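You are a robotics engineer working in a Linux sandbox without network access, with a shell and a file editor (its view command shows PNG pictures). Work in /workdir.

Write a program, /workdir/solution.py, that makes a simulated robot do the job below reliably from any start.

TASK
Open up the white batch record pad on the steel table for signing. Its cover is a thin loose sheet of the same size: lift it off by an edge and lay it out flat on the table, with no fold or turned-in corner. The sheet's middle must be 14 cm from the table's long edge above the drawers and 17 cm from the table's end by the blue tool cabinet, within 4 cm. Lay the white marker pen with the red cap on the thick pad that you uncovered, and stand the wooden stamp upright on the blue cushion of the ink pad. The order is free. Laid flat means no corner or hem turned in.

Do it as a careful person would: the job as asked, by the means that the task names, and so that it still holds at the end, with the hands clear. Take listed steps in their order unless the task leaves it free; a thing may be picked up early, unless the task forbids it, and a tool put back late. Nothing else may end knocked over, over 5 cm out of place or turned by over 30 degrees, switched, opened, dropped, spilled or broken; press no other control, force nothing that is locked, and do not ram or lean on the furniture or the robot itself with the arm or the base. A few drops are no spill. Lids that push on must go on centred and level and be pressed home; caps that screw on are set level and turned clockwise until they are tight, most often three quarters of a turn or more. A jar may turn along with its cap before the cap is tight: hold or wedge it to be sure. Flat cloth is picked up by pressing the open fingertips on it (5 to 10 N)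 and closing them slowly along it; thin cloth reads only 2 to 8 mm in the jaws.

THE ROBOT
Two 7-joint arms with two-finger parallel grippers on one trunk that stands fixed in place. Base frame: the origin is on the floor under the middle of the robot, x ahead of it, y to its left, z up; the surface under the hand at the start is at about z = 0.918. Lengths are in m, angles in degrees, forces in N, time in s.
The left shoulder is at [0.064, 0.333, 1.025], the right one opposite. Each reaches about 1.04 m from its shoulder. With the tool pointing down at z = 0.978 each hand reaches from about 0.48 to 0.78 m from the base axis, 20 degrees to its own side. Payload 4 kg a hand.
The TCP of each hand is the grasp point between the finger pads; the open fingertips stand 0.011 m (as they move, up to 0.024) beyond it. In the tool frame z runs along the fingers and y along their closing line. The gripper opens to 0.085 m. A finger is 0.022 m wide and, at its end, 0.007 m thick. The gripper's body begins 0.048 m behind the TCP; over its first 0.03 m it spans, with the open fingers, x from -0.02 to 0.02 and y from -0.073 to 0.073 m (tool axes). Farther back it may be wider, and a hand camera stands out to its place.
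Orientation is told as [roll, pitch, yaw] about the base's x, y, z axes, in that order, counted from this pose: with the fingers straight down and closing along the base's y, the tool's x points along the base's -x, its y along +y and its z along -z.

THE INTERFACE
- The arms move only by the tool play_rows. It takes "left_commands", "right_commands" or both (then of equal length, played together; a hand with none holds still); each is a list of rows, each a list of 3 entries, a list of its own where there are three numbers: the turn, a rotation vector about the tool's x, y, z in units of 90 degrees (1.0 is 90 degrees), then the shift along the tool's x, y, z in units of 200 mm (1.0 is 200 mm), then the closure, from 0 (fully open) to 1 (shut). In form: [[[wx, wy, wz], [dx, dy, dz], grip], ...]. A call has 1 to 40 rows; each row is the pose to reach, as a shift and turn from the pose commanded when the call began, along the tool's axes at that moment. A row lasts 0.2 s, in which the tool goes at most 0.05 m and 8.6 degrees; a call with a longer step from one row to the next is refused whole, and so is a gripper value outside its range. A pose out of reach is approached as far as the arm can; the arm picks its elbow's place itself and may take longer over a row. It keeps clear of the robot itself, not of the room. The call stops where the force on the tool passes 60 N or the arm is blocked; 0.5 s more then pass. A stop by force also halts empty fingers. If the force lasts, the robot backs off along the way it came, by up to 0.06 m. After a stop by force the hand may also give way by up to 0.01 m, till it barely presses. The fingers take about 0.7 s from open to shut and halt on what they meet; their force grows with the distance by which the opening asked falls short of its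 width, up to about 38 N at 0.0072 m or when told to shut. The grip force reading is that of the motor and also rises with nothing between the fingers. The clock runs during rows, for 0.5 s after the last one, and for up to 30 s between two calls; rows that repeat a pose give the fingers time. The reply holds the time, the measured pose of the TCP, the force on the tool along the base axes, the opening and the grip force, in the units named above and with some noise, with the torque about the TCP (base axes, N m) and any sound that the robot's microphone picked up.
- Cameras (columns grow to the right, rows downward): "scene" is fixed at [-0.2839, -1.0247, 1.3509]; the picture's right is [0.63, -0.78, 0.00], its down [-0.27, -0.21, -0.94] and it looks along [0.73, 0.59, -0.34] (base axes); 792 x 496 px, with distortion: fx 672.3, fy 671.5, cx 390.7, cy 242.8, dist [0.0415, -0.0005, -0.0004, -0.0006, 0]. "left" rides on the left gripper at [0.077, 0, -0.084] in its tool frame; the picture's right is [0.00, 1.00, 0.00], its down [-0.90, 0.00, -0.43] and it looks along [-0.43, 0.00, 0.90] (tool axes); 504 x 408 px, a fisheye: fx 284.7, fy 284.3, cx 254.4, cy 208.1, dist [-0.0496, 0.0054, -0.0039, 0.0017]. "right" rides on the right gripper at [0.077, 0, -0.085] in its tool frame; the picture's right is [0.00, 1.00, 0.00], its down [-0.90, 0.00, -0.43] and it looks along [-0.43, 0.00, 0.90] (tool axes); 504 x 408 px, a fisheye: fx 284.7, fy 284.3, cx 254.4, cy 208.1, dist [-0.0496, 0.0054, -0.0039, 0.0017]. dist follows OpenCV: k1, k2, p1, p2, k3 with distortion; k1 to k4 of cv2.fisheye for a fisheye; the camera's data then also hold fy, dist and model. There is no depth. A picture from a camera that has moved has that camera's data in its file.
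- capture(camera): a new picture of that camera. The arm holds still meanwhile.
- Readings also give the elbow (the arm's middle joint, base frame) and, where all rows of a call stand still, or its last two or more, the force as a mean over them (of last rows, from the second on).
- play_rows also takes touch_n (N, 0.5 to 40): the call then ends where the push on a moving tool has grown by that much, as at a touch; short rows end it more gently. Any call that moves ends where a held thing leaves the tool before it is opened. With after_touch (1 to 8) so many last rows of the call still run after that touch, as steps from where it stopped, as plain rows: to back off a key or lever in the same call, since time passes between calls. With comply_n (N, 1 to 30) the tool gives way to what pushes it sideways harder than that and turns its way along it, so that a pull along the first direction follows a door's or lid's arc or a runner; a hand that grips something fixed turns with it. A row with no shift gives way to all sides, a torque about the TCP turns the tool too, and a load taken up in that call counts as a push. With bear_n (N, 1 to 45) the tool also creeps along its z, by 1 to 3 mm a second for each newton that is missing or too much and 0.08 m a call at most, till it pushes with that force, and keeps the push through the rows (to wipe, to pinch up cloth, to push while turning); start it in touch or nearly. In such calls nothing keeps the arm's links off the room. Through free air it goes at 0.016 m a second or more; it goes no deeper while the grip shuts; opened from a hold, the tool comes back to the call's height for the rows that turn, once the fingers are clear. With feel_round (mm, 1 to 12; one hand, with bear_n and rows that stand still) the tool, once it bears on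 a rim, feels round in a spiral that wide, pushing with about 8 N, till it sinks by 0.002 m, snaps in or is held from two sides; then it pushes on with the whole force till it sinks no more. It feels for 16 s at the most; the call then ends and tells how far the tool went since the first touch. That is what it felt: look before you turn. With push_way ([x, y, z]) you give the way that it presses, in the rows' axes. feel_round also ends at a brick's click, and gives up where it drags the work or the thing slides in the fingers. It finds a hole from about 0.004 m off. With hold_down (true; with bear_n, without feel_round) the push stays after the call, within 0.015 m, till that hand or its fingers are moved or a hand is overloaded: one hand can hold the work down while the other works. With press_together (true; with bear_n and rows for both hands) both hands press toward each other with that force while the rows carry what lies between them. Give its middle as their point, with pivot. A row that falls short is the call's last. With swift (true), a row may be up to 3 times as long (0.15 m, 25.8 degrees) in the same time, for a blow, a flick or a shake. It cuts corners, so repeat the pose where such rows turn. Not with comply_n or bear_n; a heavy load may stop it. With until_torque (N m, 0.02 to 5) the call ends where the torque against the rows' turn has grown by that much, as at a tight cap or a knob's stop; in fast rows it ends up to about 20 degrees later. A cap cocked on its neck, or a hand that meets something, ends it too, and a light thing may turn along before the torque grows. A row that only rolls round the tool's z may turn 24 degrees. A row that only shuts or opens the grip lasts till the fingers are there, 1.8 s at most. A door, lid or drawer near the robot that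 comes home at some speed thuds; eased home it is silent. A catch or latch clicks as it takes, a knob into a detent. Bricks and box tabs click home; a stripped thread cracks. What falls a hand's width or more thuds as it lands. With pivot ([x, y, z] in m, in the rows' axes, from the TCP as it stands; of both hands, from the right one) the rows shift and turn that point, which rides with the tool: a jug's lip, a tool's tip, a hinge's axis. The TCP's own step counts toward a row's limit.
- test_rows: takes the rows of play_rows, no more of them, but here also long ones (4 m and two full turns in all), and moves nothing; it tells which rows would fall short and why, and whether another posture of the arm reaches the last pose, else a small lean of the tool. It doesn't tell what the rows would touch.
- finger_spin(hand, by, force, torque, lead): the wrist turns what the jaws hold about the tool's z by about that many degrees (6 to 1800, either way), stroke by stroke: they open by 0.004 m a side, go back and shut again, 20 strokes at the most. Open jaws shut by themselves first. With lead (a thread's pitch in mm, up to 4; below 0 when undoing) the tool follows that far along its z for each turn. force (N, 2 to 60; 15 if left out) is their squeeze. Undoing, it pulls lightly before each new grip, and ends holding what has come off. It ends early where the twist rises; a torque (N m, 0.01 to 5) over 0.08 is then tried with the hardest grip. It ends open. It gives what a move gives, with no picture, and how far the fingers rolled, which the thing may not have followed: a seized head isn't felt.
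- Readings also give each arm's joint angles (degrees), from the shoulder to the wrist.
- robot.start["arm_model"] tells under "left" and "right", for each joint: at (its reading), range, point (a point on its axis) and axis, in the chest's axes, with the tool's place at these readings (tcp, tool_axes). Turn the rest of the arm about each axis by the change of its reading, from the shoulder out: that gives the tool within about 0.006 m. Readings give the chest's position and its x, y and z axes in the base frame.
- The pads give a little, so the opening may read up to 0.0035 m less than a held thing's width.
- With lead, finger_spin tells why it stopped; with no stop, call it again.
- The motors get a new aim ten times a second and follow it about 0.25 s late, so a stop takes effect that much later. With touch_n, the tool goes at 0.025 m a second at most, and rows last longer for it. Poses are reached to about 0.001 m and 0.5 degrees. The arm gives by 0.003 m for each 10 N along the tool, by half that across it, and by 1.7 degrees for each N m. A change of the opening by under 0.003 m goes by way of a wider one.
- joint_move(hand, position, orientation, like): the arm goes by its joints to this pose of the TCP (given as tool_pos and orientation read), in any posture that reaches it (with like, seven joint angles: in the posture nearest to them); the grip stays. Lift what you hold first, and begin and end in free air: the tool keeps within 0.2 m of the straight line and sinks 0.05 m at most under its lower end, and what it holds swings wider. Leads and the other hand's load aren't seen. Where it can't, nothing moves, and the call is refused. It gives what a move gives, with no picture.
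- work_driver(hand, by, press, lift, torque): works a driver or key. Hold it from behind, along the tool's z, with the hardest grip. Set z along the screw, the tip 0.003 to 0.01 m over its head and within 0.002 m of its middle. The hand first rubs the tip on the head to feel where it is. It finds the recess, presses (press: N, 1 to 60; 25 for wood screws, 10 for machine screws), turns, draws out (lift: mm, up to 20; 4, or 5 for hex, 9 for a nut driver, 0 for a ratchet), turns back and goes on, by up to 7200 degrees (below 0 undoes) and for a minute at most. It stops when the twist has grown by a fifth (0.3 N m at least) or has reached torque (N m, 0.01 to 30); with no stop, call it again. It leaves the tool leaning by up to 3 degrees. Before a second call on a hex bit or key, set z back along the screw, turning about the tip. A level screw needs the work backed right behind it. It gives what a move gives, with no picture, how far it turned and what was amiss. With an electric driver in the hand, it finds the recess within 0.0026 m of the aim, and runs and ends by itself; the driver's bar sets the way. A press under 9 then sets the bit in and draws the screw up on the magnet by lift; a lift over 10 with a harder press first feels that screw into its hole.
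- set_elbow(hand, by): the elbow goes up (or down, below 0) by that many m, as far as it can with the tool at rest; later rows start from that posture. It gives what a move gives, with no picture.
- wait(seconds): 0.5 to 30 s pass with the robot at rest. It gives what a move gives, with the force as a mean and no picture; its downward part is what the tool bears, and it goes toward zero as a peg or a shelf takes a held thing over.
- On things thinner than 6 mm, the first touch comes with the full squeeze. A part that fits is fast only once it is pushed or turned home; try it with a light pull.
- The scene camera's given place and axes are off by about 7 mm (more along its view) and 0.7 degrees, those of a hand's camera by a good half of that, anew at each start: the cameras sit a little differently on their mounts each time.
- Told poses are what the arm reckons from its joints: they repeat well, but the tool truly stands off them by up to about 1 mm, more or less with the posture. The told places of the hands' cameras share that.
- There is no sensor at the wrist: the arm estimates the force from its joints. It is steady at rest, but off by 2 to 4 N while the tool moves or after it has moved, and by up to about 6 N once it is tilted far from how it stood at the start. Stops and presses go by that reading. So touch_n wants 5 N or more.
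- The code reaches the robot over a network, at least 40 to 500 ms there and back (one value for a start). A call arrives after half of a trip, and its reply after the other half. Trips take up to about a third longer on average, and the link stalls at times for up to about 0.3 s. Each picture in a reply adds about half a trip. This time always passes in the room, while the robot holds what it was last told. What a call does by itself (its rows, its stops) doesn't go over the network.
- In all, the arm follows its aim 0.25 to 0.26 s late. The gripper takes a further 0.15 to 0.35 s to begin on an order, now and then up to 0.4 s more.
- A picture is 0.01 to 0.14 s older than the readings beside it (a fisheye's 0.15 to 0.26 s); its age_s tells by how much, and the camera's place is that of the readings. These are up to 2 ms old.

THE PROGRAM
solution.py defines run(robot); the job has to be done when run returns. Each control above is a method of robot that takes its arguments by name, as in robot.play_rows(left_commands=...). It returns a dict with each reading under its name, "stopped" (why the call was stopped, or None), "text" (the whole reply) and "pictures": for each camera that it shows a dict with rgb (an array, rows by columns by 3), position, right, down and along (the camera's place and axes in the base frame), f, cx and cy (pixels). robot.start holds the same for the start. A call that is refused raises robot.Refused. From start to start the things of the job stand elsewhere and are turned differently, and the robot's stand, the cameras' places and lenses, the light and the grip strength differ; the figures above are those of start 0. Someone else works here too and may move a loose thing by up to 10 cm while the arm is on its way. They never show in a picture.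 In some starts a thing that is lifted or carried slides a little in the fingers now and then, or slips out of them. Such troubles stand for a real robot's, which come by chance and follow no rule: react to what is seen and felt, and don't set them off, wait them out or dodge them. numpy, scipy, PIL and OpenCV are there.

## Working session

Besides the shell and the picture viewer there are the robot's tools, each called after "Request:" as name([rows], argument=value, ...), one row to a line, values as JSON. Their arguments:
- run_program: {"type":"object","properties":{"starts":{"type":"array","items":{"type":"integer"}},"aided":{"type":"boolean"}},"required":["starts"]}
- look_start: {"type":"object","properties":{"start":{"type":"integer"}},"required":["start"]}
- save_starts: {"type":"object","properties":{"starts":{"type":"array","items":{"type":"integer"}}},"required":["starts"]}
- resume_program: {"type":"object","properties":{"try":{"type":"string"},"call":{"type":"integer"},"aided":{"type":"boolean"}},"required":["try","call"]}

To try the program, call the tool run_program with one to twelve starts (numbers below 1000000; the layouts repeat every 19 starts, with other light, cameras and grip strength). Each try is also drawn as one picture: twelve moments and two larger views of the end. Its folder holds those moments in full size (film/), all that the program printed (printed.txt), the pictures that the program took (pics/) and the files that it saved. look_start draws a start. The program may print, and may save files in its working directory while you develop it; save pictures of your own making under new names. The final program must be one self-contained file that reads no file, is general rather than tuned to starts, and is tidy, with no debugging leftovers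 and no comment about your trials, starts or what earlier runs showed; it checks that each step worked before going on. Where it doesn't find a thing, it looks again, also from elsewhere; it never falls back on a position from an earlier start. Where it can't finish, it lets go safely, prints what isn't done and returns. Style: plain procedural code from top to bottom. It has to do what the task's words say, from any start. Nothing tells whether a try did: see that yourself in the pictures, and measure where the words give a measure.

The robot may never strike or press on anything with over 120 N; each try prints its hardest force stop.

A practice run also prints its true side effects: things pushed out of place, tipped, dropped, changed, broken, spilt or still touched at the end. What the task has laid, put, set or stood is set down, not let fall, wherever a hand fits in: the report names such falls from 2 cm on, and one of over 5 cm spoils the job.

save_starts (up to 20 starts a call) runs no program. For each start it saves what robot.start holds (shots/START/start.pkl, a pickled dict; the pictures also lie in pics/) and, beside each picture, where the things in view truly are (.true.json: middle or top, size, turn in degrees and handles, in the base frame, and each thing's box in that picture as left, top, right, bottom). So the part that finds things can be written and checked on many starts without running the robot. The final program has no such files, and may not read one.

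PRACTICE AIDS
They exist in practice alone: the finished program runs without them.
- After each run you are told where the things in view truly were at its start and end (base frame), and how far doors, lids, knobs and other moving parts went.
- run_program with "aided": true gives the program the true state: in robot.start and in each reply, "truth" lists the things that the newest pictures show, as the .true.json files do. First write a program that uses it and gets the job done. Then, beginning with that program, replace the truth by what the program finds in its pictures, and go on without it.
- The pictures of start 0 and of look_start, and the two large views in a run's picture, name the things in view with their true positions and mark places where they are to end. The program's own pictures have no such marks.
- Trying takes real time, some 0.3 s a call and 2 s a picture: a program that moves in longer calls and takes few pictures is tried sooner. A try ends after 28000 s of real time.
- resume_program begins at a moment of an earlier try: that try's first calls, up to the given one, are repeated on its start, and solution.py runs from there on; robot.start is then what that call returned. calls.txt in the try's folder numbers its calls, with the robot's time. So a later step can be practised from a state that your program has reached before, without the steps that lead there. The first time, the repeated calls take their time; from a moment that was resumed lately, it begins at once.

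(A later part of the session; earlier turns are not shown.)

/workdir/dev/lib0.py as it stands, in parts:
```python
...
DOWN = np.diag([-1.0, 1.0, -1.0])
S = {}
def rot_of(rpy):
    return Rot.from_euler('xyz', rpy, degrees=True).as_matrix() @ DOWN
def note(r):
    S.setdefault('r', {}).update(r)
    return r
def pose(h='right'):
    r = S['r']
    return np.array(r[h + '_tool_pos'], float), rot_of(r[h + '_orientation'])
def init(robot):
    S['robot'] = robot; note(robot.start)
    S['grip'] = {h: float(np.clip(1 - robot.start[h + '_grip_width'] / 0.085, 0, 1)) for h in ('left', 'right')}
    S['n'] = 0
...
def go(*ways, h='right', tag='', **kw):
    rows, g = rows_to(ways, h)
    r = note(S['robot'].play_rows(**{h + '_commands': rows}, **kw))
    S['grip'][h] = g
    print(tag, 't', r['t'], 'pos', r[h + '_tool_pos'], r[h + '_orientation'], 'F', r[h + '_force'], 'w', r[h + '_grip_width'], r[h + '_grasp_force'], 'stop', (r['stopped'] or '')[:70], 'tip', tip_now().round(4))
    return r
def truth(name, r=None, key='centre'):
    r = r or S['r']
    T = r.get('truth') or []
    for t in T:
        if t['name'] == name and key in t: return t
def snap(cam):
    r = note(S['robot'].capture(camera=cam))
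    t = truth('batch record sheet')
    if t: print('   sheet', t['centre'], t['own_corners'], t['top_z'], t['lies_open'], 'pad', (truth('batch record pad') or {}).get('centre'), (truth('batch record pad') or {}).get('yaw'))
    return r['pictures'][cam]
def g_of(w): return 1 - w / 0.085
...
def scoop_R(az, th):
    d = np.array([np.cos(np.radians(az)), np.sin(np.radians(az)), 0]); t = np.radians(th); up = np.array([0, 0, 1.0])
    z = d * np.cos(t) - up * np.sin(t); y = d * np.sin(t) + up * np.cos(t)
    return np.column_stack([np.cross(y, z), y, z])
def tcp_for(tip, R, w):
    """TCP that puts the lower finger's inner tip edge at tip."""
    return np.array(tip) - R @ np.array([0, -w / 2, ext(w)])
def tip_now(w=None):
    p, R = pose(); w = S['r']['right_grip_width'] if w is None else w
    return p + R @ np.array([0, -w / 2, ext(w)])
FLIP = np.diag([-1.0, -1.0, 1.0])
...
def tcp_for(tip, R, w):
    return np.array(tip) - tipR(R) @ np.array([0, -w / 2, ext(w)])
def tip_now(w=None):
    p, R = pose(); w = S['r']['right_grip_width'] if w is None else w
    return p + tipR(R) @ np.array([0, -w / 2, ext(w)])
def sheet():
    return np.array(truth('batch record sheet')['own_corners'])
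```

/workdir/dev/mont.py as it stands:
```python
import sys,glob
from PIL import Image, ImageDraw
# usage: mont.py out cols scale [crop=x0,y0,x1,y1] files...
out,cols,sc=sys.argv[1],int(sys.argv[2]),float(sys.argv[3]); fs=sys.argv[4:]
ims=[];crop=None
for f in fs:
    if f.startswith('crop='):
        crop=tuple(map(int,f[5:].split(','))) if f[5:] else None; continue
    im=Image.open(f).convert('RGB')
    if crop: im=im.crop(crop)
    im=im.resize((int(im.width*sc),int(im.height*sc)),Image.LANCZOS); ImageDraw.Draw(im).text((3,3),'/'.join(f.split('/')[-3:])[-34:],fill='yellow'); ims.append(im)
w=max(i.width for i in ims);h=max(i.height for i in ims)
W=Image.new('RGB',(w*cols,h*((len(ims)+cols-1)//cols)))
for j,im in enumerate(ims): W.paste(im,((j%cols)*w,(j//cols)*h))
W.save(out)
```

Request:
run_program(starts=[16], aided=true)

```text
start 16: the program ran to its end; ended at 42 s after 24 calls; force stops 1, the hardest at 60 N; side effects: none; picture: runs/008_start16/film.png
truly, at the start (base frame, m): batch record sheet middle [0.37, -0.58, 0.925], its own corners [[0.318, -0.506, 0.925], [0.318, -0.654, 0.925], [0.423, -0.654, 0.925], [0.423, -0.506, 0.925]], 100% lying open; steel table top [0.47, -0.07, 0.918], turned 0.0 degrees; marker pen middle [0.346, -0.404, 0.927], turned -58.0 degrees; batch record pad middle [0.37, -0.58, 0.921], turned 90.0 degrees; rubber stamp middle [0.659, -0.358, 0.957], turned 60.0 degrees; ink pad top [0.387, -0.157, 0.932], turned 48.0 degrees; gold cap middle [0.56, -0.09, 1.007], turned -103.0 degrees; gold cap middle [0.571, 0.03, 1.007], turned -75.0 degrees; sample bottle middle [0.56, -0.09, 0.964], turned -103.0 degrees; reject bottle middle [0.571, 0.03, 0.964], turned -75.0 degrees; gold cap middle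 [0.659, -0.021, 1.007], turned -75.0 degrees; gold cap middle [0.58, 0.159, 1.007], turned -99.0 degrees; start button middle [0.557, -0.465, 0.982], slid to -0.0 (shut 0.0, open 0.004); ink pad middle [0.36, -0.133, 0.926], turned 48.0 degrees; sample bottle middle [0.659, -0.021, 0.964], turned -75.0 degrees; gold cap middle [0.671, 0.109, 1.007], turned -108.0 degrees
truly, at the end (base frame, m): batch record sheet middle [0.342, -0.581, 0.925], its own corners [[0.292, -0.505, 0.923], [0.287, -0.653, 0.922], [0.392, -0.656, 0.925], [0.397, -0.508, 0.925]], 100% lying open; steel table top [0.47, -0.07, 0.918], turned 0.0 degrees; marker pen middle [0.346, -0.404, 0.927], turned -58.0 degrees; batch record pad middle [0.37, -0.58, 0.921], turned 90.0 degrees; rubber stamp middle [0.659, -0.358, 0.957], turned 60.0 degrees; ink pad top [0.387, -0.157, 0.932], turned 48.0 degrees; right table drawer middle [0.382, -0.5, 0.761], slid to 0.0 (shut 0.0, open 0.3); jog button middle [0.557, -0.595, 0.982], slid to -0.0 (shut 0.0, open 0.004); stop button middle [0.557, -0.53, 0.982], slid to -0.0 (shut 0.0, open 0.004); counter reset button middle [0.557, -0.66, 0.982], slid to -0.0 (shut 0.0, open 0.004); start button middle [0.557, -0.465, 0.982], slid to -0.0 (shut 0.0, open 0.004); carton belt switch middle [0.559, -0.72, 0.986], turned to 0.0 degrees (shut 0.0, open 90.0); gold cap middle [0.562, 0.271, 1.007], turned -114.0 degrees; gold cap middle [0.58, 0.159, 1.007], turned -99.0 degrees; gold cap middle [0.546, 0.421, 1.011], turned -89.0 degrees; white bottle middle [0.562, 0.271, 0.964], turned -114.0 degrees
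truly, parts that move: start button slides from 0 (shut) to 4 (open) mm: -0 at the start, -0 to -0 on the way, -0 at the end; stop button slides from 0 (shut) to 4 (open) mm: -0 at the start, -0 to -0 on the way, -0 at the end; jog button slides from 0 (shut) to 4 (open) mm: -0 at the start, -0 to -0 on the way, -0 at the end; speed dial turns from 0 (shut) to 90 (open) degrees: 45 at the start, 45 to 45 on the way, 45 at the end; counter reset button slides from 0 (shut) to 4 (open) mm: -0 at the start, -0 to -0 on the way, -0 at the end; carton belt switch turns from 0 (shut) to 90 (open) degrees: 0 at the start, 0 to 0 on the way, 0 at the end; direction switch turns from 0 (shut) to 90 (open) degrees: 0 at the start, 0 to 0 on the way, 0 at the end; emergency stop slides from 0 (shut) to 8 (open) mm: 0 at the start, 0 to 0 on the way, 0 at the end
], [0.282, -0.654, 0.921], [0.386, -0.654, 0.925], [0.386, -0.506, 0.925]] 0.926 1.0 pad [0.37, -0.58, 0.921] 90.0
tilt t 26.8 pos [0.2702, -0.5792, 0.964] [-60.3, -0.3, 90.2] F [0.0, 0.0, -1.4] w 0.0505 0.0 stop  tip [ 0.2756 -0.579   0.9318]
touch t 29.9 pos [0.2692, -0.58, 0.9566] [-60.2, -0.3, 90.2] F [-0.6, -0.4, 1.3] w 0.0502 0.0 stop stopped in row 12 (right hand): the force on the tool changed by as mu tip [ 0.2747 -0.5798  0.9245]
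[-106.5, 23.5, -3.8, 139.6, -67.6, 64.1, 70.9]
   sheet [0.334, -0.58, 0.925] [[0.281, -0.506, 0.922], [0.282, -0.654, 0.921], [0.386, -0.654, 0.925], [0.386, -0.506, 0.925]] 0.926 1.0 pad [0.37, -0.58, 0.921] 90.0
tilt t 31.9 pos [0.2646, -0.5801, 0.9632] [-70.2, 0.0, 89.8] F [-0.7, -0.9, -0.9] w 0.0505 0.1 stop  tip [ 0.2755 -0.5801  0.9324]
touch t 34.6 pos [0.2639, -0.58, 0.9571] [-70.1, 0.1, 89.8] F [-0.5, -0.6, 1.5] w 0.0502 0.1 stop stopped in row 10 (right hand): the force on the tool changed by as mu tip [ 0.2748 -0.5801  0.9265]
[-111.9, 33.8, -3.1, 140.7, -68.7, 70.4, 83.9]
   sheet [0.334, -0.58, 0.925] [[0.281, -0.506, 0.922], [0.282, -0.654, 0.921], [0.386, -0.654, 0.925], [0.386, -0.506, 0.925]] 0.926 1.0 pad [0.37, -0.58, 0.921] 90.0
   sheet [0.334, -0.58, 0.925] [[0.281, -0.506, 0.922], [0.282, -0.654, 0.921], [0.386, -0.654, 0.925], [0.386, -0.506, 0.925]] 0.926 1.0 pad [0.37, -0.58, 0.921] 90.0
in t 36.8 pos [0.2695, -0.5802, 0.9579] [-69.6, 0.1, 89.7] F [-7.0, 0.8, 5.9] w 0.0502 0.0 stop  tip [ 0.2802 -0.5803  0.9272]
   sheet [0.334, -0.58, 0.925] [[0.281, -0.506, 0.922], [0.282, -0.654, 0.921], [0.386, -0.654, 0.925], [0.386, -0.506, 0.925]] 0.926 1.0 pad [0.37, -0.58, 0.921] 90.0
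in t 39.1 pos [0.2728, -0.5807, 0.9585] [-67.9, 0.1, 89.1] F [-24.1, 2.6, 12.3] w 0.0512 2.2 stop  tip [ 0.2822 -0.5809  0.9271]
   sheet [0.334, -0.58, 0.925] [[0.281, -0.506, 0.922], [0.282, -0.654, 0.921], [0.386, -0.654, 0.925], [0.386, -0.506, 0.925]] 0.926 1.0 pad [0.37, -0.58, 0.921] 90.0
in t 41.5 pos [0.2788, -0.5812, 0.9592] [-65.2, -0.2, 89.0] F [-3.1, 0.4, 3.7] w 0.0545 0.7 stop stopped in row 7 (right hand): the force on the tool passed its limit  tip [ 0.2854 -0.5812  0.9261]
   sheet [0.342, -0.581, 0.925] [[0.292, -0.505, 0.923], [0.287, -0.653, 0.922], [0.392, -0.656, 0.925], [0.397, -0.508, 0.925]] 0.926 1.0 pad [0.37, -0.58, 0.921] 90.0
   sheet [0.342, -0.581, 0.925] [[0.292, -0.505, 0.923], [0.287, -0.653, 0.922], [0.392, -0.656, 0.925], [0.397, -0.508, 0.925]] 0.926 1.0 pad [0.37, -0.58, 0.921] 90.0
```

```bash
cd /workdir; grep touch runs/008_start16/printed.txt | cut -c1-60,170-; cat > dev/e6.py <<'EOF'
def run(robot):
    init(robot)
    pad = np.array(truth('batch record pad')['centre'])
    go(dict(p=[0.35, 0.25, 1.25]), h='left')
    at = np.array([pad[0], pad[1], 0.96])
    R = scoop_R(35, 90) @ FLIP
    r = note(robot.joint_move(hand='right', position=[at[0], at[1], 1.08], orientation=list(Rot.from_matrix(R @ DOWN).as_euler('xyz', degrees=True)), like=[-50, 14, -10, 105, 3, 60, -50]))
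    go(dict(p=at + [0, 0, 0.02], g=1.0), dict(p=at, n=3))
    go(dict(p=at - [0, 0, 0.02], step=0.002), touch_n=5, tag='touch')
    p, R = pose()
    go(dict(n=2), dict(p=p + [-0.019, -0.019, 0], step=0.003), dict(n=1), bear_n=3, tag='slide')
    p, R = pose()
    go(dict(p=p + [0, 0, 0.02], step=0.01), tag='up')
    snap('right')
    c = sheet()[1]
    w = 0.03; th = 38; az = 35
    d = np.array([np.cos(np.radians(az)), np.sin(np.radians(az)), 0])
    R = scoop_R(az, th) @ FLIP
    tip = np.array([c[0], c[1], 0.918 + 0.015]) - 0.005 * d
    go(dict(p=tcp_for(tip + [0, 0, 0.02], R, w), R=R, g=g_of(w)), dict(p=tcp_for(tip, R, w), n=3), tag='tilt')
    go(dict(p=tcp_for(tip - [0, 0, 0.015], R, w), step=0.001), touch_n=5, tag='touch')
    print(S['r']['right_joint angles'])
    p, R = pose()
    for k in range(1, 5):
        go(dict(p=p + 0.006 * k * d, step=0.002), tag='in', touch_n=15)
        snap('right')
EOF
sed -i "s/print('   sheet'.*/print('   sheet', t['own_corners'], t['top_z'], t['lies_open'])/" dev/lib0.py
cat dev/lib0.py dev/e6.py > solution.py
```

```text
touch t 12.8 pos [0.3858, -0.5799, 0.95] [0.2, 0.0, 89.8] F  0.3857 -0.5799  0.9263]
touch t 24.8 pos [0.2746, -0.5805, 0.955] [-49.8, 0.1, 90.1] tip [ 0.2741 -0.5806  0.9224]
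touch t 29.9 pos [0.2692, -0.58, 0.9566] [-60.2, -0.3, 90.2] tip [ 0.2747 -0.5798  0.9245]
touch t 34.6 pos [0.2639, -0.58, 0.9571] [-70.1, 0.1, 89.8] tip [ 0.2748 -0.5801  0.9265]
```

Request:
run_program(starts=[16], aided=true)

```text
start 16: the program ran to its end; ended at 34 s after 17 calls; force stops 0; side effects: batch sheet is still touched; picture: runs/009_start16/film.png
truly, at the start (base frame, m): batch record sheet middle [0.37, -0.58, 0.925], its own corners [[0.318, -0.506, 0.925], [0.318, -0.654, 0.925], [0.423, -0.654, 0.925], [0.423, -0.506, 0.925]], 100% lying open; steel table top [0.47, -0.07, 0.918], turned 0.0 degrees; marker pen middle [0.346, -0.404, 0.927], turned -58.0 degrees; batch record pad middle [0.37, -0.58, 0.921], turned 90.0 degrees; rubber stamp middle [0.659, -0.358, 0.957], turned 60.0 degrees; ink pad top [0.387, -0.157, 0.932], turned 48.0 degrees; gold cap middle [0.56, -0.09, 1.007], turned -103.0 degrees; gold cap middle [0.571, 0.03, 1.007], turned -75.0 degrees; sample bottle middle [0.56, -0.09, 0.964], turned -103.0 degrees; reject bottle middle [0.571, 0.03, 0.964], turned -75.0 degrees; gold cap middle [0.659, -0.021, 1.007], turned -75.0 degrees; gold cap middle [0.58, 0.159, 1.007], turned -99.0 degrees; start button middle [0.557, -0.465, 0.982], slid to -0.0 (shut 0.0, open 0.004); ink pad middle [0.36, -0.133, 0.926], turned 48.0 degrees; sample bottle middle [0.659, -0.021, 0.964], turned -75.0 degrees; gold cap middle [0.671, 0.109, 1.007], turned -108.0 degrees
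truly, at the end (base frame, m): batch record sheet middle [0.362, -0.585, 0.925], its own corners [[0.304, -0.515, 0.925], [0.315, -0.662, 0.925], [0.42, -0.654, 0.925], [0.409, -0.507, 0.925]], 100% lying open; steel table top [0.47, -0.07, 0.918], turned 0.0 degrees; marker pen middle [0.346, -0.404, 0.927], turned -58.0 degrees; batch record pad middle [0.37, -0.58, 0.921], turned 90.0 degrees; rubber stamp middle [0.659, -0.358, 0.957], turned 60.0 degrees; ink pad top [0.387, -0.157, 0.932], turned 48.0 degrees; counter reset button middle [0.557, -0.66, 0.982], slid to -0.0 (shut 0.0, open 0.004); carton belt switch middle [0.559, -0.72, 0.986], turned to 0.0 degrees (shut 0.0, open 90.0); right table drawer middle [0.382, -0.5, 0.761], slid to 0.0 (shut 0.0, open 0.3); jog button middle [0.557, -0.595, 0.982], slid to -0.0 (shut 0.0, open 0.004); stop button middle [0.557, -0.53, 0.982], slid to -0.0 (shut 0.0, open 0.004); emergency stop middle [0.569, -0.84, 1.005], slid to 0.0 (shut 0.0, open 0.008); gold cap middle [0.562, 0.271, 1.007], turned -114.0 degrees; start button middle [0.557, -0.465, 0.982], slid to -0.0 (shut 0.0, open 0.004); gold cap middle [0.58, 0.159, 1.007], turned -99.0 degrees; gold cap middle [0.546, 0.421, 1.011], turned -89.0 degrees
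truly, parts that move: start button slides from 0 (shut) to 4 (open) mm: -0 at the start, -0 to -0 on the way, -0 at the end; stop button slides from 0 (shut) to 4 (open) mm: -0 at the start, -0 to -0 on the way, -0 at the end; jog button slides from 0 (shut) to 4 (open) mm: -0 at the start, -0 to -0 on the way, -0 at the end; speed dial turns from 0 (shut) to 90 (open) degrees: 45 at the start, 45 to 45 on the way, 45 at the end; counter reset button slides from 0 (shut) to 4 (open) mm: -0 at the start, -0 to -0 on the way, -0 at the end; carton belt switch turns from 0 (shut) to 90 (open) degrees: 0 at the start, 0 to 0 on the way, 0 at the end; direction switch turns from 0 (shut) to 90 (open) degrees: 0 at the start, 0 to 0 on the way, 0 at the end; right table drawer slides from 0 (shut) to 300 (open) mm: 0 at the start, 0 to 0 on the way, 0 at the end
 t 3.0 pos [0.3507, 0.2492, 1.2501] [0.0, 0.0, 0.0] F [1.6, 1.0, 0.4] w 0.0851 0.1 stop  tip [ 0.3562 -0.4522  1.1817]
 t 13.0 pos [0.3697, -0.58, 0.9601] [-0.1, -0.3, 125.0] F [1.0, 0.9, 1.0] w 0.0 23.1 stop  tip [ 0.3697 -0.5799  0.9364]
touch t 15.4 pos [0.3703, -0.5805, 0.9501] [-0.1, -0.2, 125.0] F [0.5, 0.8, 0.4] w 0.0 22.7 stop stopped in row 9 (right hand): the force on the tool changed by as muc tip [ 0.3703 -0.5804  0.9264]
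slide t 18.5 pos [0.3513, -0.5984, 0.9499] [-0.2, -0.1, 125.0] F [0.6, 0.8, 3.3] w 0.0 22.8 stop  tip [ 0.3513 -0.5983  0.9262]
up t 19.8 pos [0.3515, -0.599, 0.9688] [-0.1, -0.2, 125.0] F [0.3, 0.8, -0.1] w 0.0 22.5 stop  tip [ 0.3515 -0.5989  0.9451]
   sheet [[0.298, -0.525, 0.924], [0.299, -0.673, 0.924], [0.403, -0.672, 0.925], [0.403, -0.524, 0.925]] 0.926 1.0
tilt t 22.8 pos [0.2873, -0.681, 0.9595] [-51.9, 0.2, 125.2] F [-2.5, -0.6, -2.9] w 0.0304 0.1 stop  tip [ 0.2946 -0.6759  0.9332]
touch t 26.9 pos [0.2864, -0.6818, 0.9476] [-51.9, 0.2, 125.2] F [-0.4, 0.0, 0.5] w 0.0307 0.1 stop stopped in row 16 (right hand): the force on the tool changed by as mu tip [ 0.2937 -0.6768  0.9212]
[-104.2, 42.3, -28.0, 93.8, -28.9, 74.1, 38.8]
in t 28.2 pos [0.2905, -0.6783, 0.9484] [-51.7, 0.2, 125.1] F [-2.9, -3.2, 2.4] w 0.0307 0.1 stop  tip [ 0.2977 -0.6734  0.922 ]
   sheet [[0.298, -0.525, 0.924], [0.299, -0.673, 0.924], [0.403, -0.672, 0.925], [0.403, -0.524, 0.925]] 0.926 1.0
in t 30.0 pos [0.2965, -0.6751, 0.9476] [-51.7, 0.1, 125.2] F [-3.7, -2.5, 2.9] w 0.0307 0.1 stop  tip [ 0.3036 -0.6701  0.9212]
   sheet [[0.3, -0.522, 0.924], [0.304, -0.67, 0.926], [0.409, -0.667, 0.925], [0.405, -0.519, 0.925]] 0.926 1.0
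in t 31.6 pos [0.3013, -0.6716, 0.9476] [-51.7, 0.2, 125.2] F [-3.8, -2.7, 2.3] w 0.0307 0.1 stop  tip [ 0.3085 -0.6667  0.9212]
   sheet [[0.302, -0.518, 0.924], [0.309, -0.666, 0.926], [0.414, -0.661, 0.925], [0.407, -0.513, 0.925]] 0.926 1.0
in t 33.1 pos [0.307, -0.667, 0.9476] [-51.7, 0.1, 125.2] F [-3.0, -3.9, 2.1] w 0.0307 0.0 stop  tip [ 0.3141 -0.662   0.9212]
   sheet [[0.304, -0.515, 0.925], [0.315, -0.662, 0.925], [0.42, -0.654, 0.925], [0.409, -0.507, 0.925]] 0.926 1.0
```

```bash
cd /workdir; P=runs/009_start16/pics; python3 dev/mont.py dev/m.png 3 4 crop=240,190,365,290 $(ls $P/*right.png | tail -4|head -3)
```

```text
(no output)
```

View /workdir/dev/m.png

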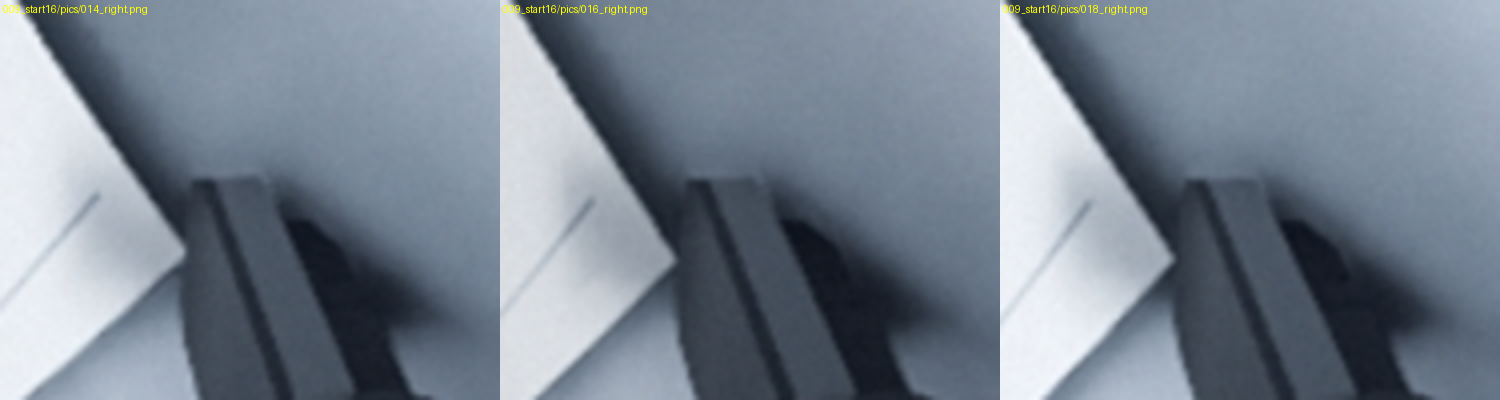

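```bash
cd /workdir; cat > dev/e7.py <<'EOF'
def trial(pad, th, w, over, up):
    snap('right')
    c = sheet(); mid = c.mean(0); edge = (c[0] + c[1]) / 2
    R = scoop_R(0, 90) @ FLIP
    at = np.array([mid[0] + 0.02, mid[1], 0.96])
    go(dict(p=at + [0, 0, 0.02], R=R, g=1.0), dict(p=at, n=3))
    go(dict(p=at - [0, 0, 0.02], step=0.002), touch_n=5)
    p, R = pose()
    go(dict(n=2), dict(p=p + [pad[0] - 0.0525 - over - edge[0], pad[1] - mid[1], 0], step=0.003), dict(n=1), bear_n=3)
    p, R = pose()
    go(dict(p=p + [0, 0, 0.02], step=0.01))
    snap('right')
    c = sheet(); edge = (c[0] + c[1]) / 2
    d = np.array([1.0, 0, 0])
    R = scoop_R(0, th) @ FLIP
    tip = np.array([edge[0], edge[1], 0.918 + 0.012]) - 0.005 * d
    go(dict(p=tcp_for(tip + [0, 0, 0.02], R, w), R=R, g=g_of(w)), dict(p=tcp_for(tip, R, w), n=3))
    go(dict(p=tcp_for(tip - [0, 0, 0.015], R, w), step=0.001), touch_n=5, tag='touch')
    p, R = pose()
    go(dict(p=p + 0.012 * d, step=0.002), tag='in', touch_n=15)
    snap('right')
    p, R = pose(); tip = tip_now()
    go(dict(p=tcp_for(tip + [0.004, 0, up], R, 0), g=1.0, n=5), dict(n=3), tag='close')
    snap('right')
    p, R = pose()
    go(dict(p=p + [0, 0, 0.03], step=0.005), tag='lift')
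    snap('right')
    go(dict(p=p + [0, 0, 0.0], step=0.005))
    go(dict(g=g_of(0.014), p=p + [-0.005, 0, 0.003], n=3), dict(p=p + [-0.02, 0, 0.003], n=3), dict(p=p + [-0.02, 0, 0.04], n=3), tag='release')
def run(robot):
    init(robot)
    pad = np.array(truth('batch record pad')['centre'])
    go(dict(p=[0.35, 0.25, 1.25]), h='left')
    R = scoop_R(0, 90) @ FLIP
    r = note(robot.joint_move(hand='right', position=[pad[0], pad[1], 1.05], orientation=list(Rot.from_matrix(R @ DOWN).as_euler('xyz', degrees=True)), like=[-50, 14, -10, 105, 3, 60, -50]))
    for a in ((45, 0.014, 0.022, 0.003), (55, 0.014, 0.022, 0.003)):
        print('== trial', a)
        trial(pad, *a)
    snap('right')
EOF
sed -i "s/^    print(tag, 't'.*/    if tag: print(tag, r['t'], r[h + '_orientation'], 'F', r[h + '_force'], 'w', r[h + '_grip_width'], r[h + '_grasp_force'], (r['stopped'] or '')[30:70], 'tip', tip_now().round(4))/" dev/lib0.py
cat dev/lib0.py dev/e7.py > solution.py
```

```text
(no output)
```

Request:
run_program(starts=[16], aided=true)

```text
start 16: the program ran to its end; ended at 65 s after 35 calls; force stops 0; side effects: none; picture: runs/010_start16/film.png
truly, at the start (base frame, m): batch record sheet middle [0.37, -0.58, 0.925], its own corners [[0.318, -0.506, 0.925], [0.318, -0.654, 0.925], [0.423, -0.654, 0.925], [0.423, -0.506, 0.925]], 100% lying open; steel table top [0.47, -0.07, 0.918], turned 0.0 degrees; marker pen middle [0.346, -0.404, 0.927], turned -58.0 degrees; batch record pad middle [0.37, -0.58, 0.921], turned 90.0 degrees; rubber stamp middle [0.659, -0.358, 0.957], turned 60.0 degrees; ink pad top [0.387, -0.157, 0.932], turned 48.0 degrees; gold cap middle [0.56, -0.09, 1.007], turned -103.0 degrees; gold cap middle [0.571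, 0.03, 1.007], turned -75.0 degrees; sample bottle middle [0.56, -0.09, 0.964], turned -103.0 degrees; reject bottle middle [0.571, 0.03, 0.964], turned -75.0 degrees; gold cap middle [0.659, -0.021, 1.007], turned -75.0 degrees; gold cap middle [0.58, 0.159, 1.007], turned -99.0 degrees; start button middle [0.557, -0.465, 0.982], slid to -0.0 (shut 0.0, open 0.004); ink pad middle [0.36, -0.133, 0.926], turned 48.0 degrees; sample bottle middle [0.659, -0.021, 0.964], turned -75.0 degrees; gold cap middle [0.671, 0.109, 1.007], turned -108.0 degrees
truly, at the end (base frame, m): batch record sheet middle [0.352, -0.579, 0.926], its own corners [[0.301, -0.504, 0.927], [0.298, -0.652, 0.929], [0.403, -0.654, 0.925], [0.406, -0.506, 0.925]], 100% lying open; steel table top [0.47, -0.07, 0.918], turned 0.0 degrees; marker pen middle [0.346, -0.404, 0.927], turned -58.0 degrees; batch record pad middle [0.37, -0.58, 0.921], turned 90.0 degrees; rubber stamp middle [0.659, -0.358, 0.957], turned 60.0 degrees; ink pad top [0.387, -0.157, 0.932], turned 48.0 degrees; right table drawer middle [0.382, -0.5, 0.761], slid to 0.0 (shut 0.0, open 0.3); jog button middle [0.557, -0.595, 0.982], slid to -0.0 (shut 0.0, open 0.004); stop button middle [0.557, -0.53, 0.982], slid to -0.0 (shut 0.0, open 0.004); counter reset button middle [0.557, -0.66, 0.982], slid to -0.0 (shut 0.0, open 0.004); start button middle [0.557, -0.465, 0.982], slid to -0.0 (shut 0.0, open 0.004); carton belt switch middle [0.559, -0.72, 0.986], turned to 0.0 degrees (shut 0.0, open 90.0); gold cap middle [0.562, 0.271, 1.007], turned -114.0 degrees; gold cap middle [0.58, 0.159, 1.007], turned -99.0 degrees; gold cap middle [0.546, 0.421, 1.011], turned -89.0 degrees; white bottle middle [0.562, 0.271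, 0.964], turned -114.0 degrees
truly, parts that move: start button slides from 0 (shut) to 4 (open) mm: -0 at the start, -0 to -0 on the way, -0 at the end; stop button slides from 0 (shut) to 4 (open) mm: -0 at the start, -0 to -0 on the way, -0 at the end; jog button slides from 0 (shut) to 4 (open) mm: -0 at the start, -0 to -0 on the way, -0 at the end; speed dial turns from 0 (shut) to 90 (open) degrees: 45 at the start, 45 to 45 on the way, 45 at the end; counter reset button slides from 0 (shut) to 4 (open) mm: -0 at the start, -0 to -0 on the way, -0 at the end; carton belt switch turns from 0 (shut) to 90 (open) degrees: 0 at the start, 0 to 0 on the way, 0 at the end; direction switch turns from 0 (shut) to 90 (open) degrees: 0 at the start, 0 to 0 on the way, 0 at the end; right table drawer slides from 0 (shut) to 300 (open) mm: 0 at the start, 0 to 0 on the way, 0 at the end
== trial (45, 0.014, 0.022, 0.003)
   sheet [[0.318, -0.506, 0.925], [0.318, -0.654, 0.925], [0.423, -0.654, 0.925], [0.423, -0.506, 0.925]] 0.926 1.0
   sheet [[0.294, -0.506, 0.923], [0.294, -0.654, 0.923], [0.399, -0.654, 0.925], [0.398, -0.506, 0.925]] 0.926 1.0
touch 23.6 [-45.0, 0.1, 90.0] F [-0.7, -0.6, 1.3] w 0.0139 0.1 : the force on the tool changed by as mu tip [ 0.2881 -0.5802  0.9221]
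in 25.7 [-44.9, 0.1, 90.0] F [-2.3, -0.1, 2.5] w 0.0139 0.0  tip [ 0.3004 -0.5805  0.9222]
   sheet [[0.299, -0.506, 0.924], [0.3, -0.654, 0.924], [0.405, -0.654, 0.925], [0.404, -0.506, 0.925]] 0.926 1.0
close 29.2 [-44.8, 0.1, 90.1] F [0.2, -0.9, -0.6] w 0.0017 28.1  tip [ 0.3048 -0.5802  0.9245]
   sheet [[0.3, -0.506, 0.923], [0.299, -0.653, 0.921], [0.404, -0.655, 0.925], [0.405, -0.507, 0.925]] 0.93 1.0
lift 31.6 [-44.8, 0.2, 90.1] F [-0.2, -1.1, -2.2] w 0.0017 27.7  tip [ 0.3039 -0.5807  0.9541]
   sheet [[0.302, -0.506, 0.957], [0.302, -0.654, 0.955], [0.402, -0.655, 0.925], [0.402, -0.507, 0.925]] 0.957 1.0
release 36.2 [-44.8, 0.1, 90.0] F [1.1, -0.4, -1.3] w 0.0139 0.1  tip [ 0.2809 -0.5801  0.9602]
== trial (55, 0.014, 0.022, 0.003)
   sheet [[0.304, -0.506, 0.927], [0.301, -0.654, 0.929], [0.406, -0.656, 0.925], [0.409, -0.508, 0.925]] 0.929 1.0
   sheet [[0.298, -0.504, 0.926], [0.294, -0.652, 0.928], [0.399, -0.655, 0.925], [0.403, -0.507, 0.925]] 0.928 1.0
touch 51.1 [-34.7, 0.2, 90.3] F [0.5, -1.5, 0.4] w 0.0139 0.1 : the force on the tool changed by as mu tip [ 0.2905 -0.5784  0.9214]
in 53.2 [-34.6, 0.2, 90.3] F [-0.2, 0.7, -1.7] w 0.0145 0.1  tip [ 0.3031 -0.5784  0.9211]
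   sheet [[0.3, -0.504, 0.927], [0.297, -0.652, 0.928], [0.402, -0.654, 0.925], [0.405, -0.506, 0.925]] 0.928 1.0
close 57.1 [-34.7, 0.2, 90.3] F [0.9, -0.4, -0.4] w 0.0013 27.7  tip [ 0.3065 -0.5778  0.924 ]
   sheet [[0.3, -0.505, 0.93], [0.299, -0.651, 0.933], [0.403, -0.653, 0.925], [0.404, -0.505, 0.925]] 0.933 1.0
lift 59.5 [-34.7, 0.3, 90.3] F [-0.1, -0.5, -1.4] w 0.0013 27.5  tip [ 0.3063 -0.5781  0.9532]
   sheet [[0.302, -0.505, 0.957], [0.301, -0.652, 0.961], [0.398, -0.655, 0.925], [0.401, -0.507, 0.925]] 0.961 0.97
release 64.3 [-34.7, 0.2, 90.3] F [-0.1, -1.0, -1.3] w 0.0145 0.1  tip [ 0.2808 -0.5784  0.96  ]
   sheet [[0.301, -0.504, 0.927], [0.298, -0.652, 0.929], [0.403, -0.654, 0.925], [0.406, -0.506, 0.925]] 0.929 1.0
```

```bash
cd /workdir; P=runs/010_start16/pics; python3 dev/mont.py dev/m.png 3 1.3 crop=60,80,440,400 $(ls $P/*right.png | sed -n '4,6p;12p') crop=380,240,760,496 runs/010_start16/film/11*.png; ls runs/010_start16/film
```

```text
00_0s.png
01_9s.png
02_16s.png
03_24s.png
04_29s.png
05_36s.png
06_36s.png
07_42s.png
08_48s.png
09_53s.png
10_59s.png
11_65s.png
```

View /workdir/dev/m.png

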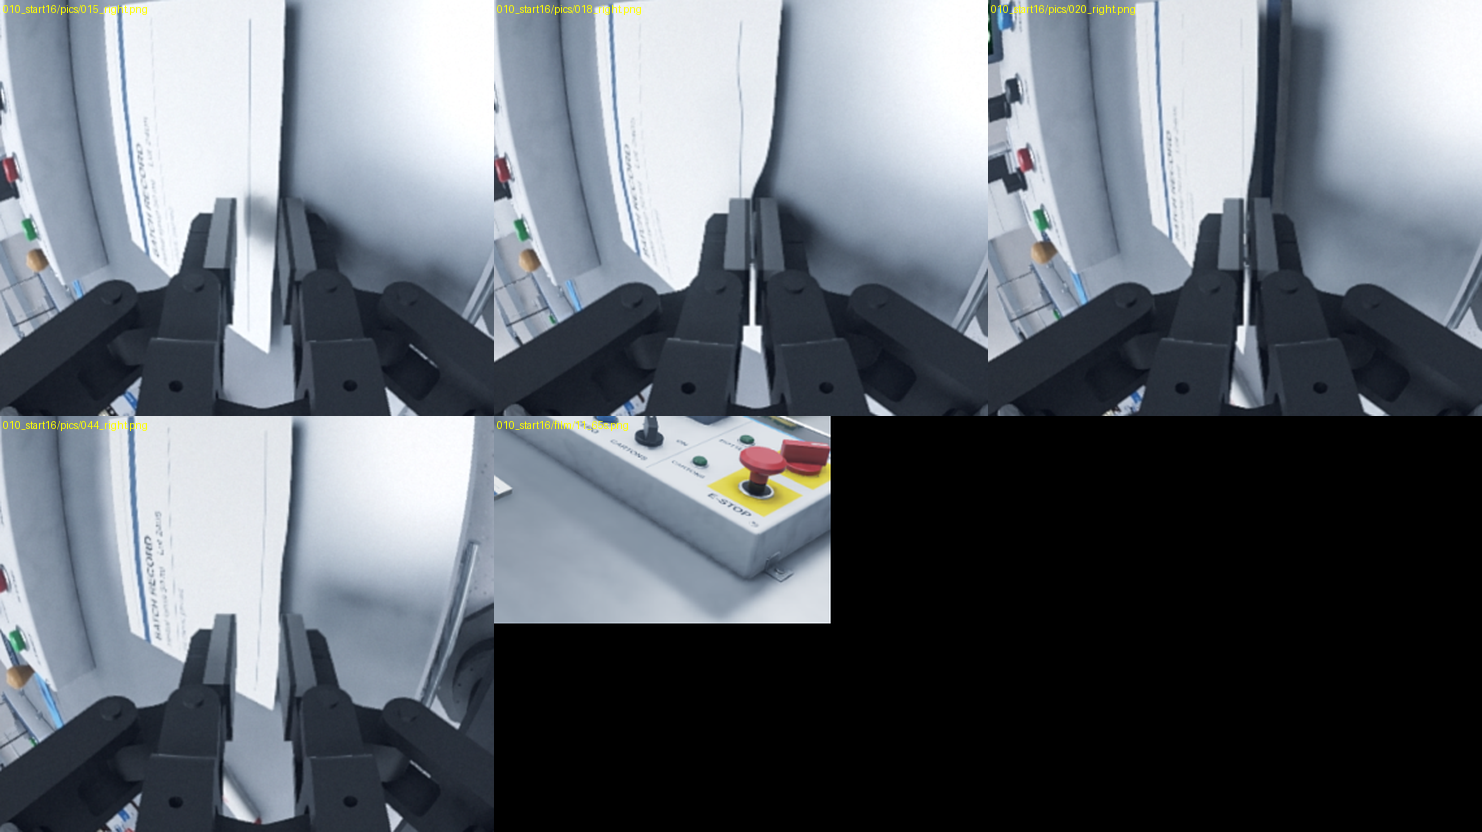

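```bash
cd /workdir; cat > dev/e8.py <<'EOF'
def run(robot):
    init(robot)
    pad = np.array(truth('batch record pad')['centre'])
    v = {(0.37, -0.58): (40, 0.003, 30), (0.42, -0.53): (40, 0.007, 40), (0.42, -0.63): (36, 0.005, 25)}[tuple(pad[:2].tolist())]
    th, up, th2 = v; w = 0.014; over = 0.020
    print('variant', v)
    goal = pad + [0.01, -0.2, 0]
    go(dict(p=[0.38, 0.30, 1.25], R=rot_of([0, 0, 30])), h='left')
    R = scoop_R(0, 90) @ FLIP
    r = note(robot.joint_move(hand='right', position=[pad[0], pad[1], 1.1], orientation=[0, 0, 90], like=[-50, 14, -10, 105, 3, 60, -50]))
    at = np.array([pad[0] + 0.015, pad[1], 0.96])
    go(dict(p=at + [0, 0, 0.02], R=R, g=1.0), dict(p=at, n=3))
    go(dict(p=at - [0, 0, 0.02], step=0.002), touch_n=5)
    p, R = pose()
    go(dict(n=2), dict(p=p + [-over, min(0, -0.56 - pad[1]), 0], step=0.003), dict(n=1), bear_n=3)
    p, R = pose()
    go(dict(p=p + [0, 0, 0.02], step=0.01))
    snap('right')
    c = sheet(); edge = (c[0] + c[1]) / 2
    d = np.array([1.0, 0, 0])
    R = scoop_R(0, th) @ FLIP
    tip = np.array([edge[0], edge[1], 0.918 + 0.012]) - 0.007 * d
    go(dict(p=tcp_for(tip + [0, 0, 0.02], R, w), R=R, g=g_of(w)), dict(p=tcp_for(tip, R, w), n=3), tag='tilt')
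    go(dict(p=tcp_for(tip - [0, 0, 0.015], R, w), step=0.001), touch_n=5, tag='touch')
    print(S['r']['right_joint angles'])
    p, R = pose()
    go(dict(p=p + 0.014 * d, step=0.002), tag='in', touch_n=15)
    snap('right')
    p, R = pose(); tip = tip_now()
    go(dict(p=tcp_for(tip + [0.005, 0, up], R, 0), g=1.0, n=4), dict(p=tcp_for(tip + [0.006, 0, up + 0.004], R, 0), n=2), dict(p=tcp_for(tip + [0.008, 0, 0.03], R, 0), n=4), tag='close')
    snap('right')
    R2 = scoop_R(0, th2) @ FLIP
    go(dict(p=tcp_for(tip + [0.03, 0, 0.11], R2, 0), R=R2, step=0.008), tag='lift')
    snap('right')
    end = np.array([goal[0] - 0.0525, goal[1], 0.918 + 0.02])
    go(dict(p=tcp_for([end[0] + 0.035, end[1], tip[2] + 0.11], R2, 0), step=0.012), tag='carry')
    snap('right')
    R3 = scoop_R(0, max(th2, 32)) @ FLIP
    go(dict(p=tcp_for(end + [0.005, 0, 0.04], R2, 0), step=0.006), dict(p=tcp_for(end, R3, 0), R=R3, step=0.006), tag='lay', touch_n=10)
    snap('right')
    p, R = pose()
    go(dict(g=g_of(0.008), n=2), dict(p=p + [0, 0, -0.004], n=2), dict(p=p + [-0.02, 0, -0.004], n=4), dict(p=p + [-0.02, 0, 0.05], n=3), tag='release')
    go(dict(p=[goal[0], goal[1] + 0.07, 1.1], R=DOWN, g=0))
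    snap('right')
EOF
cat dev/lib0.py dev/e8.py > solution.py
```

```text
(no output)
```

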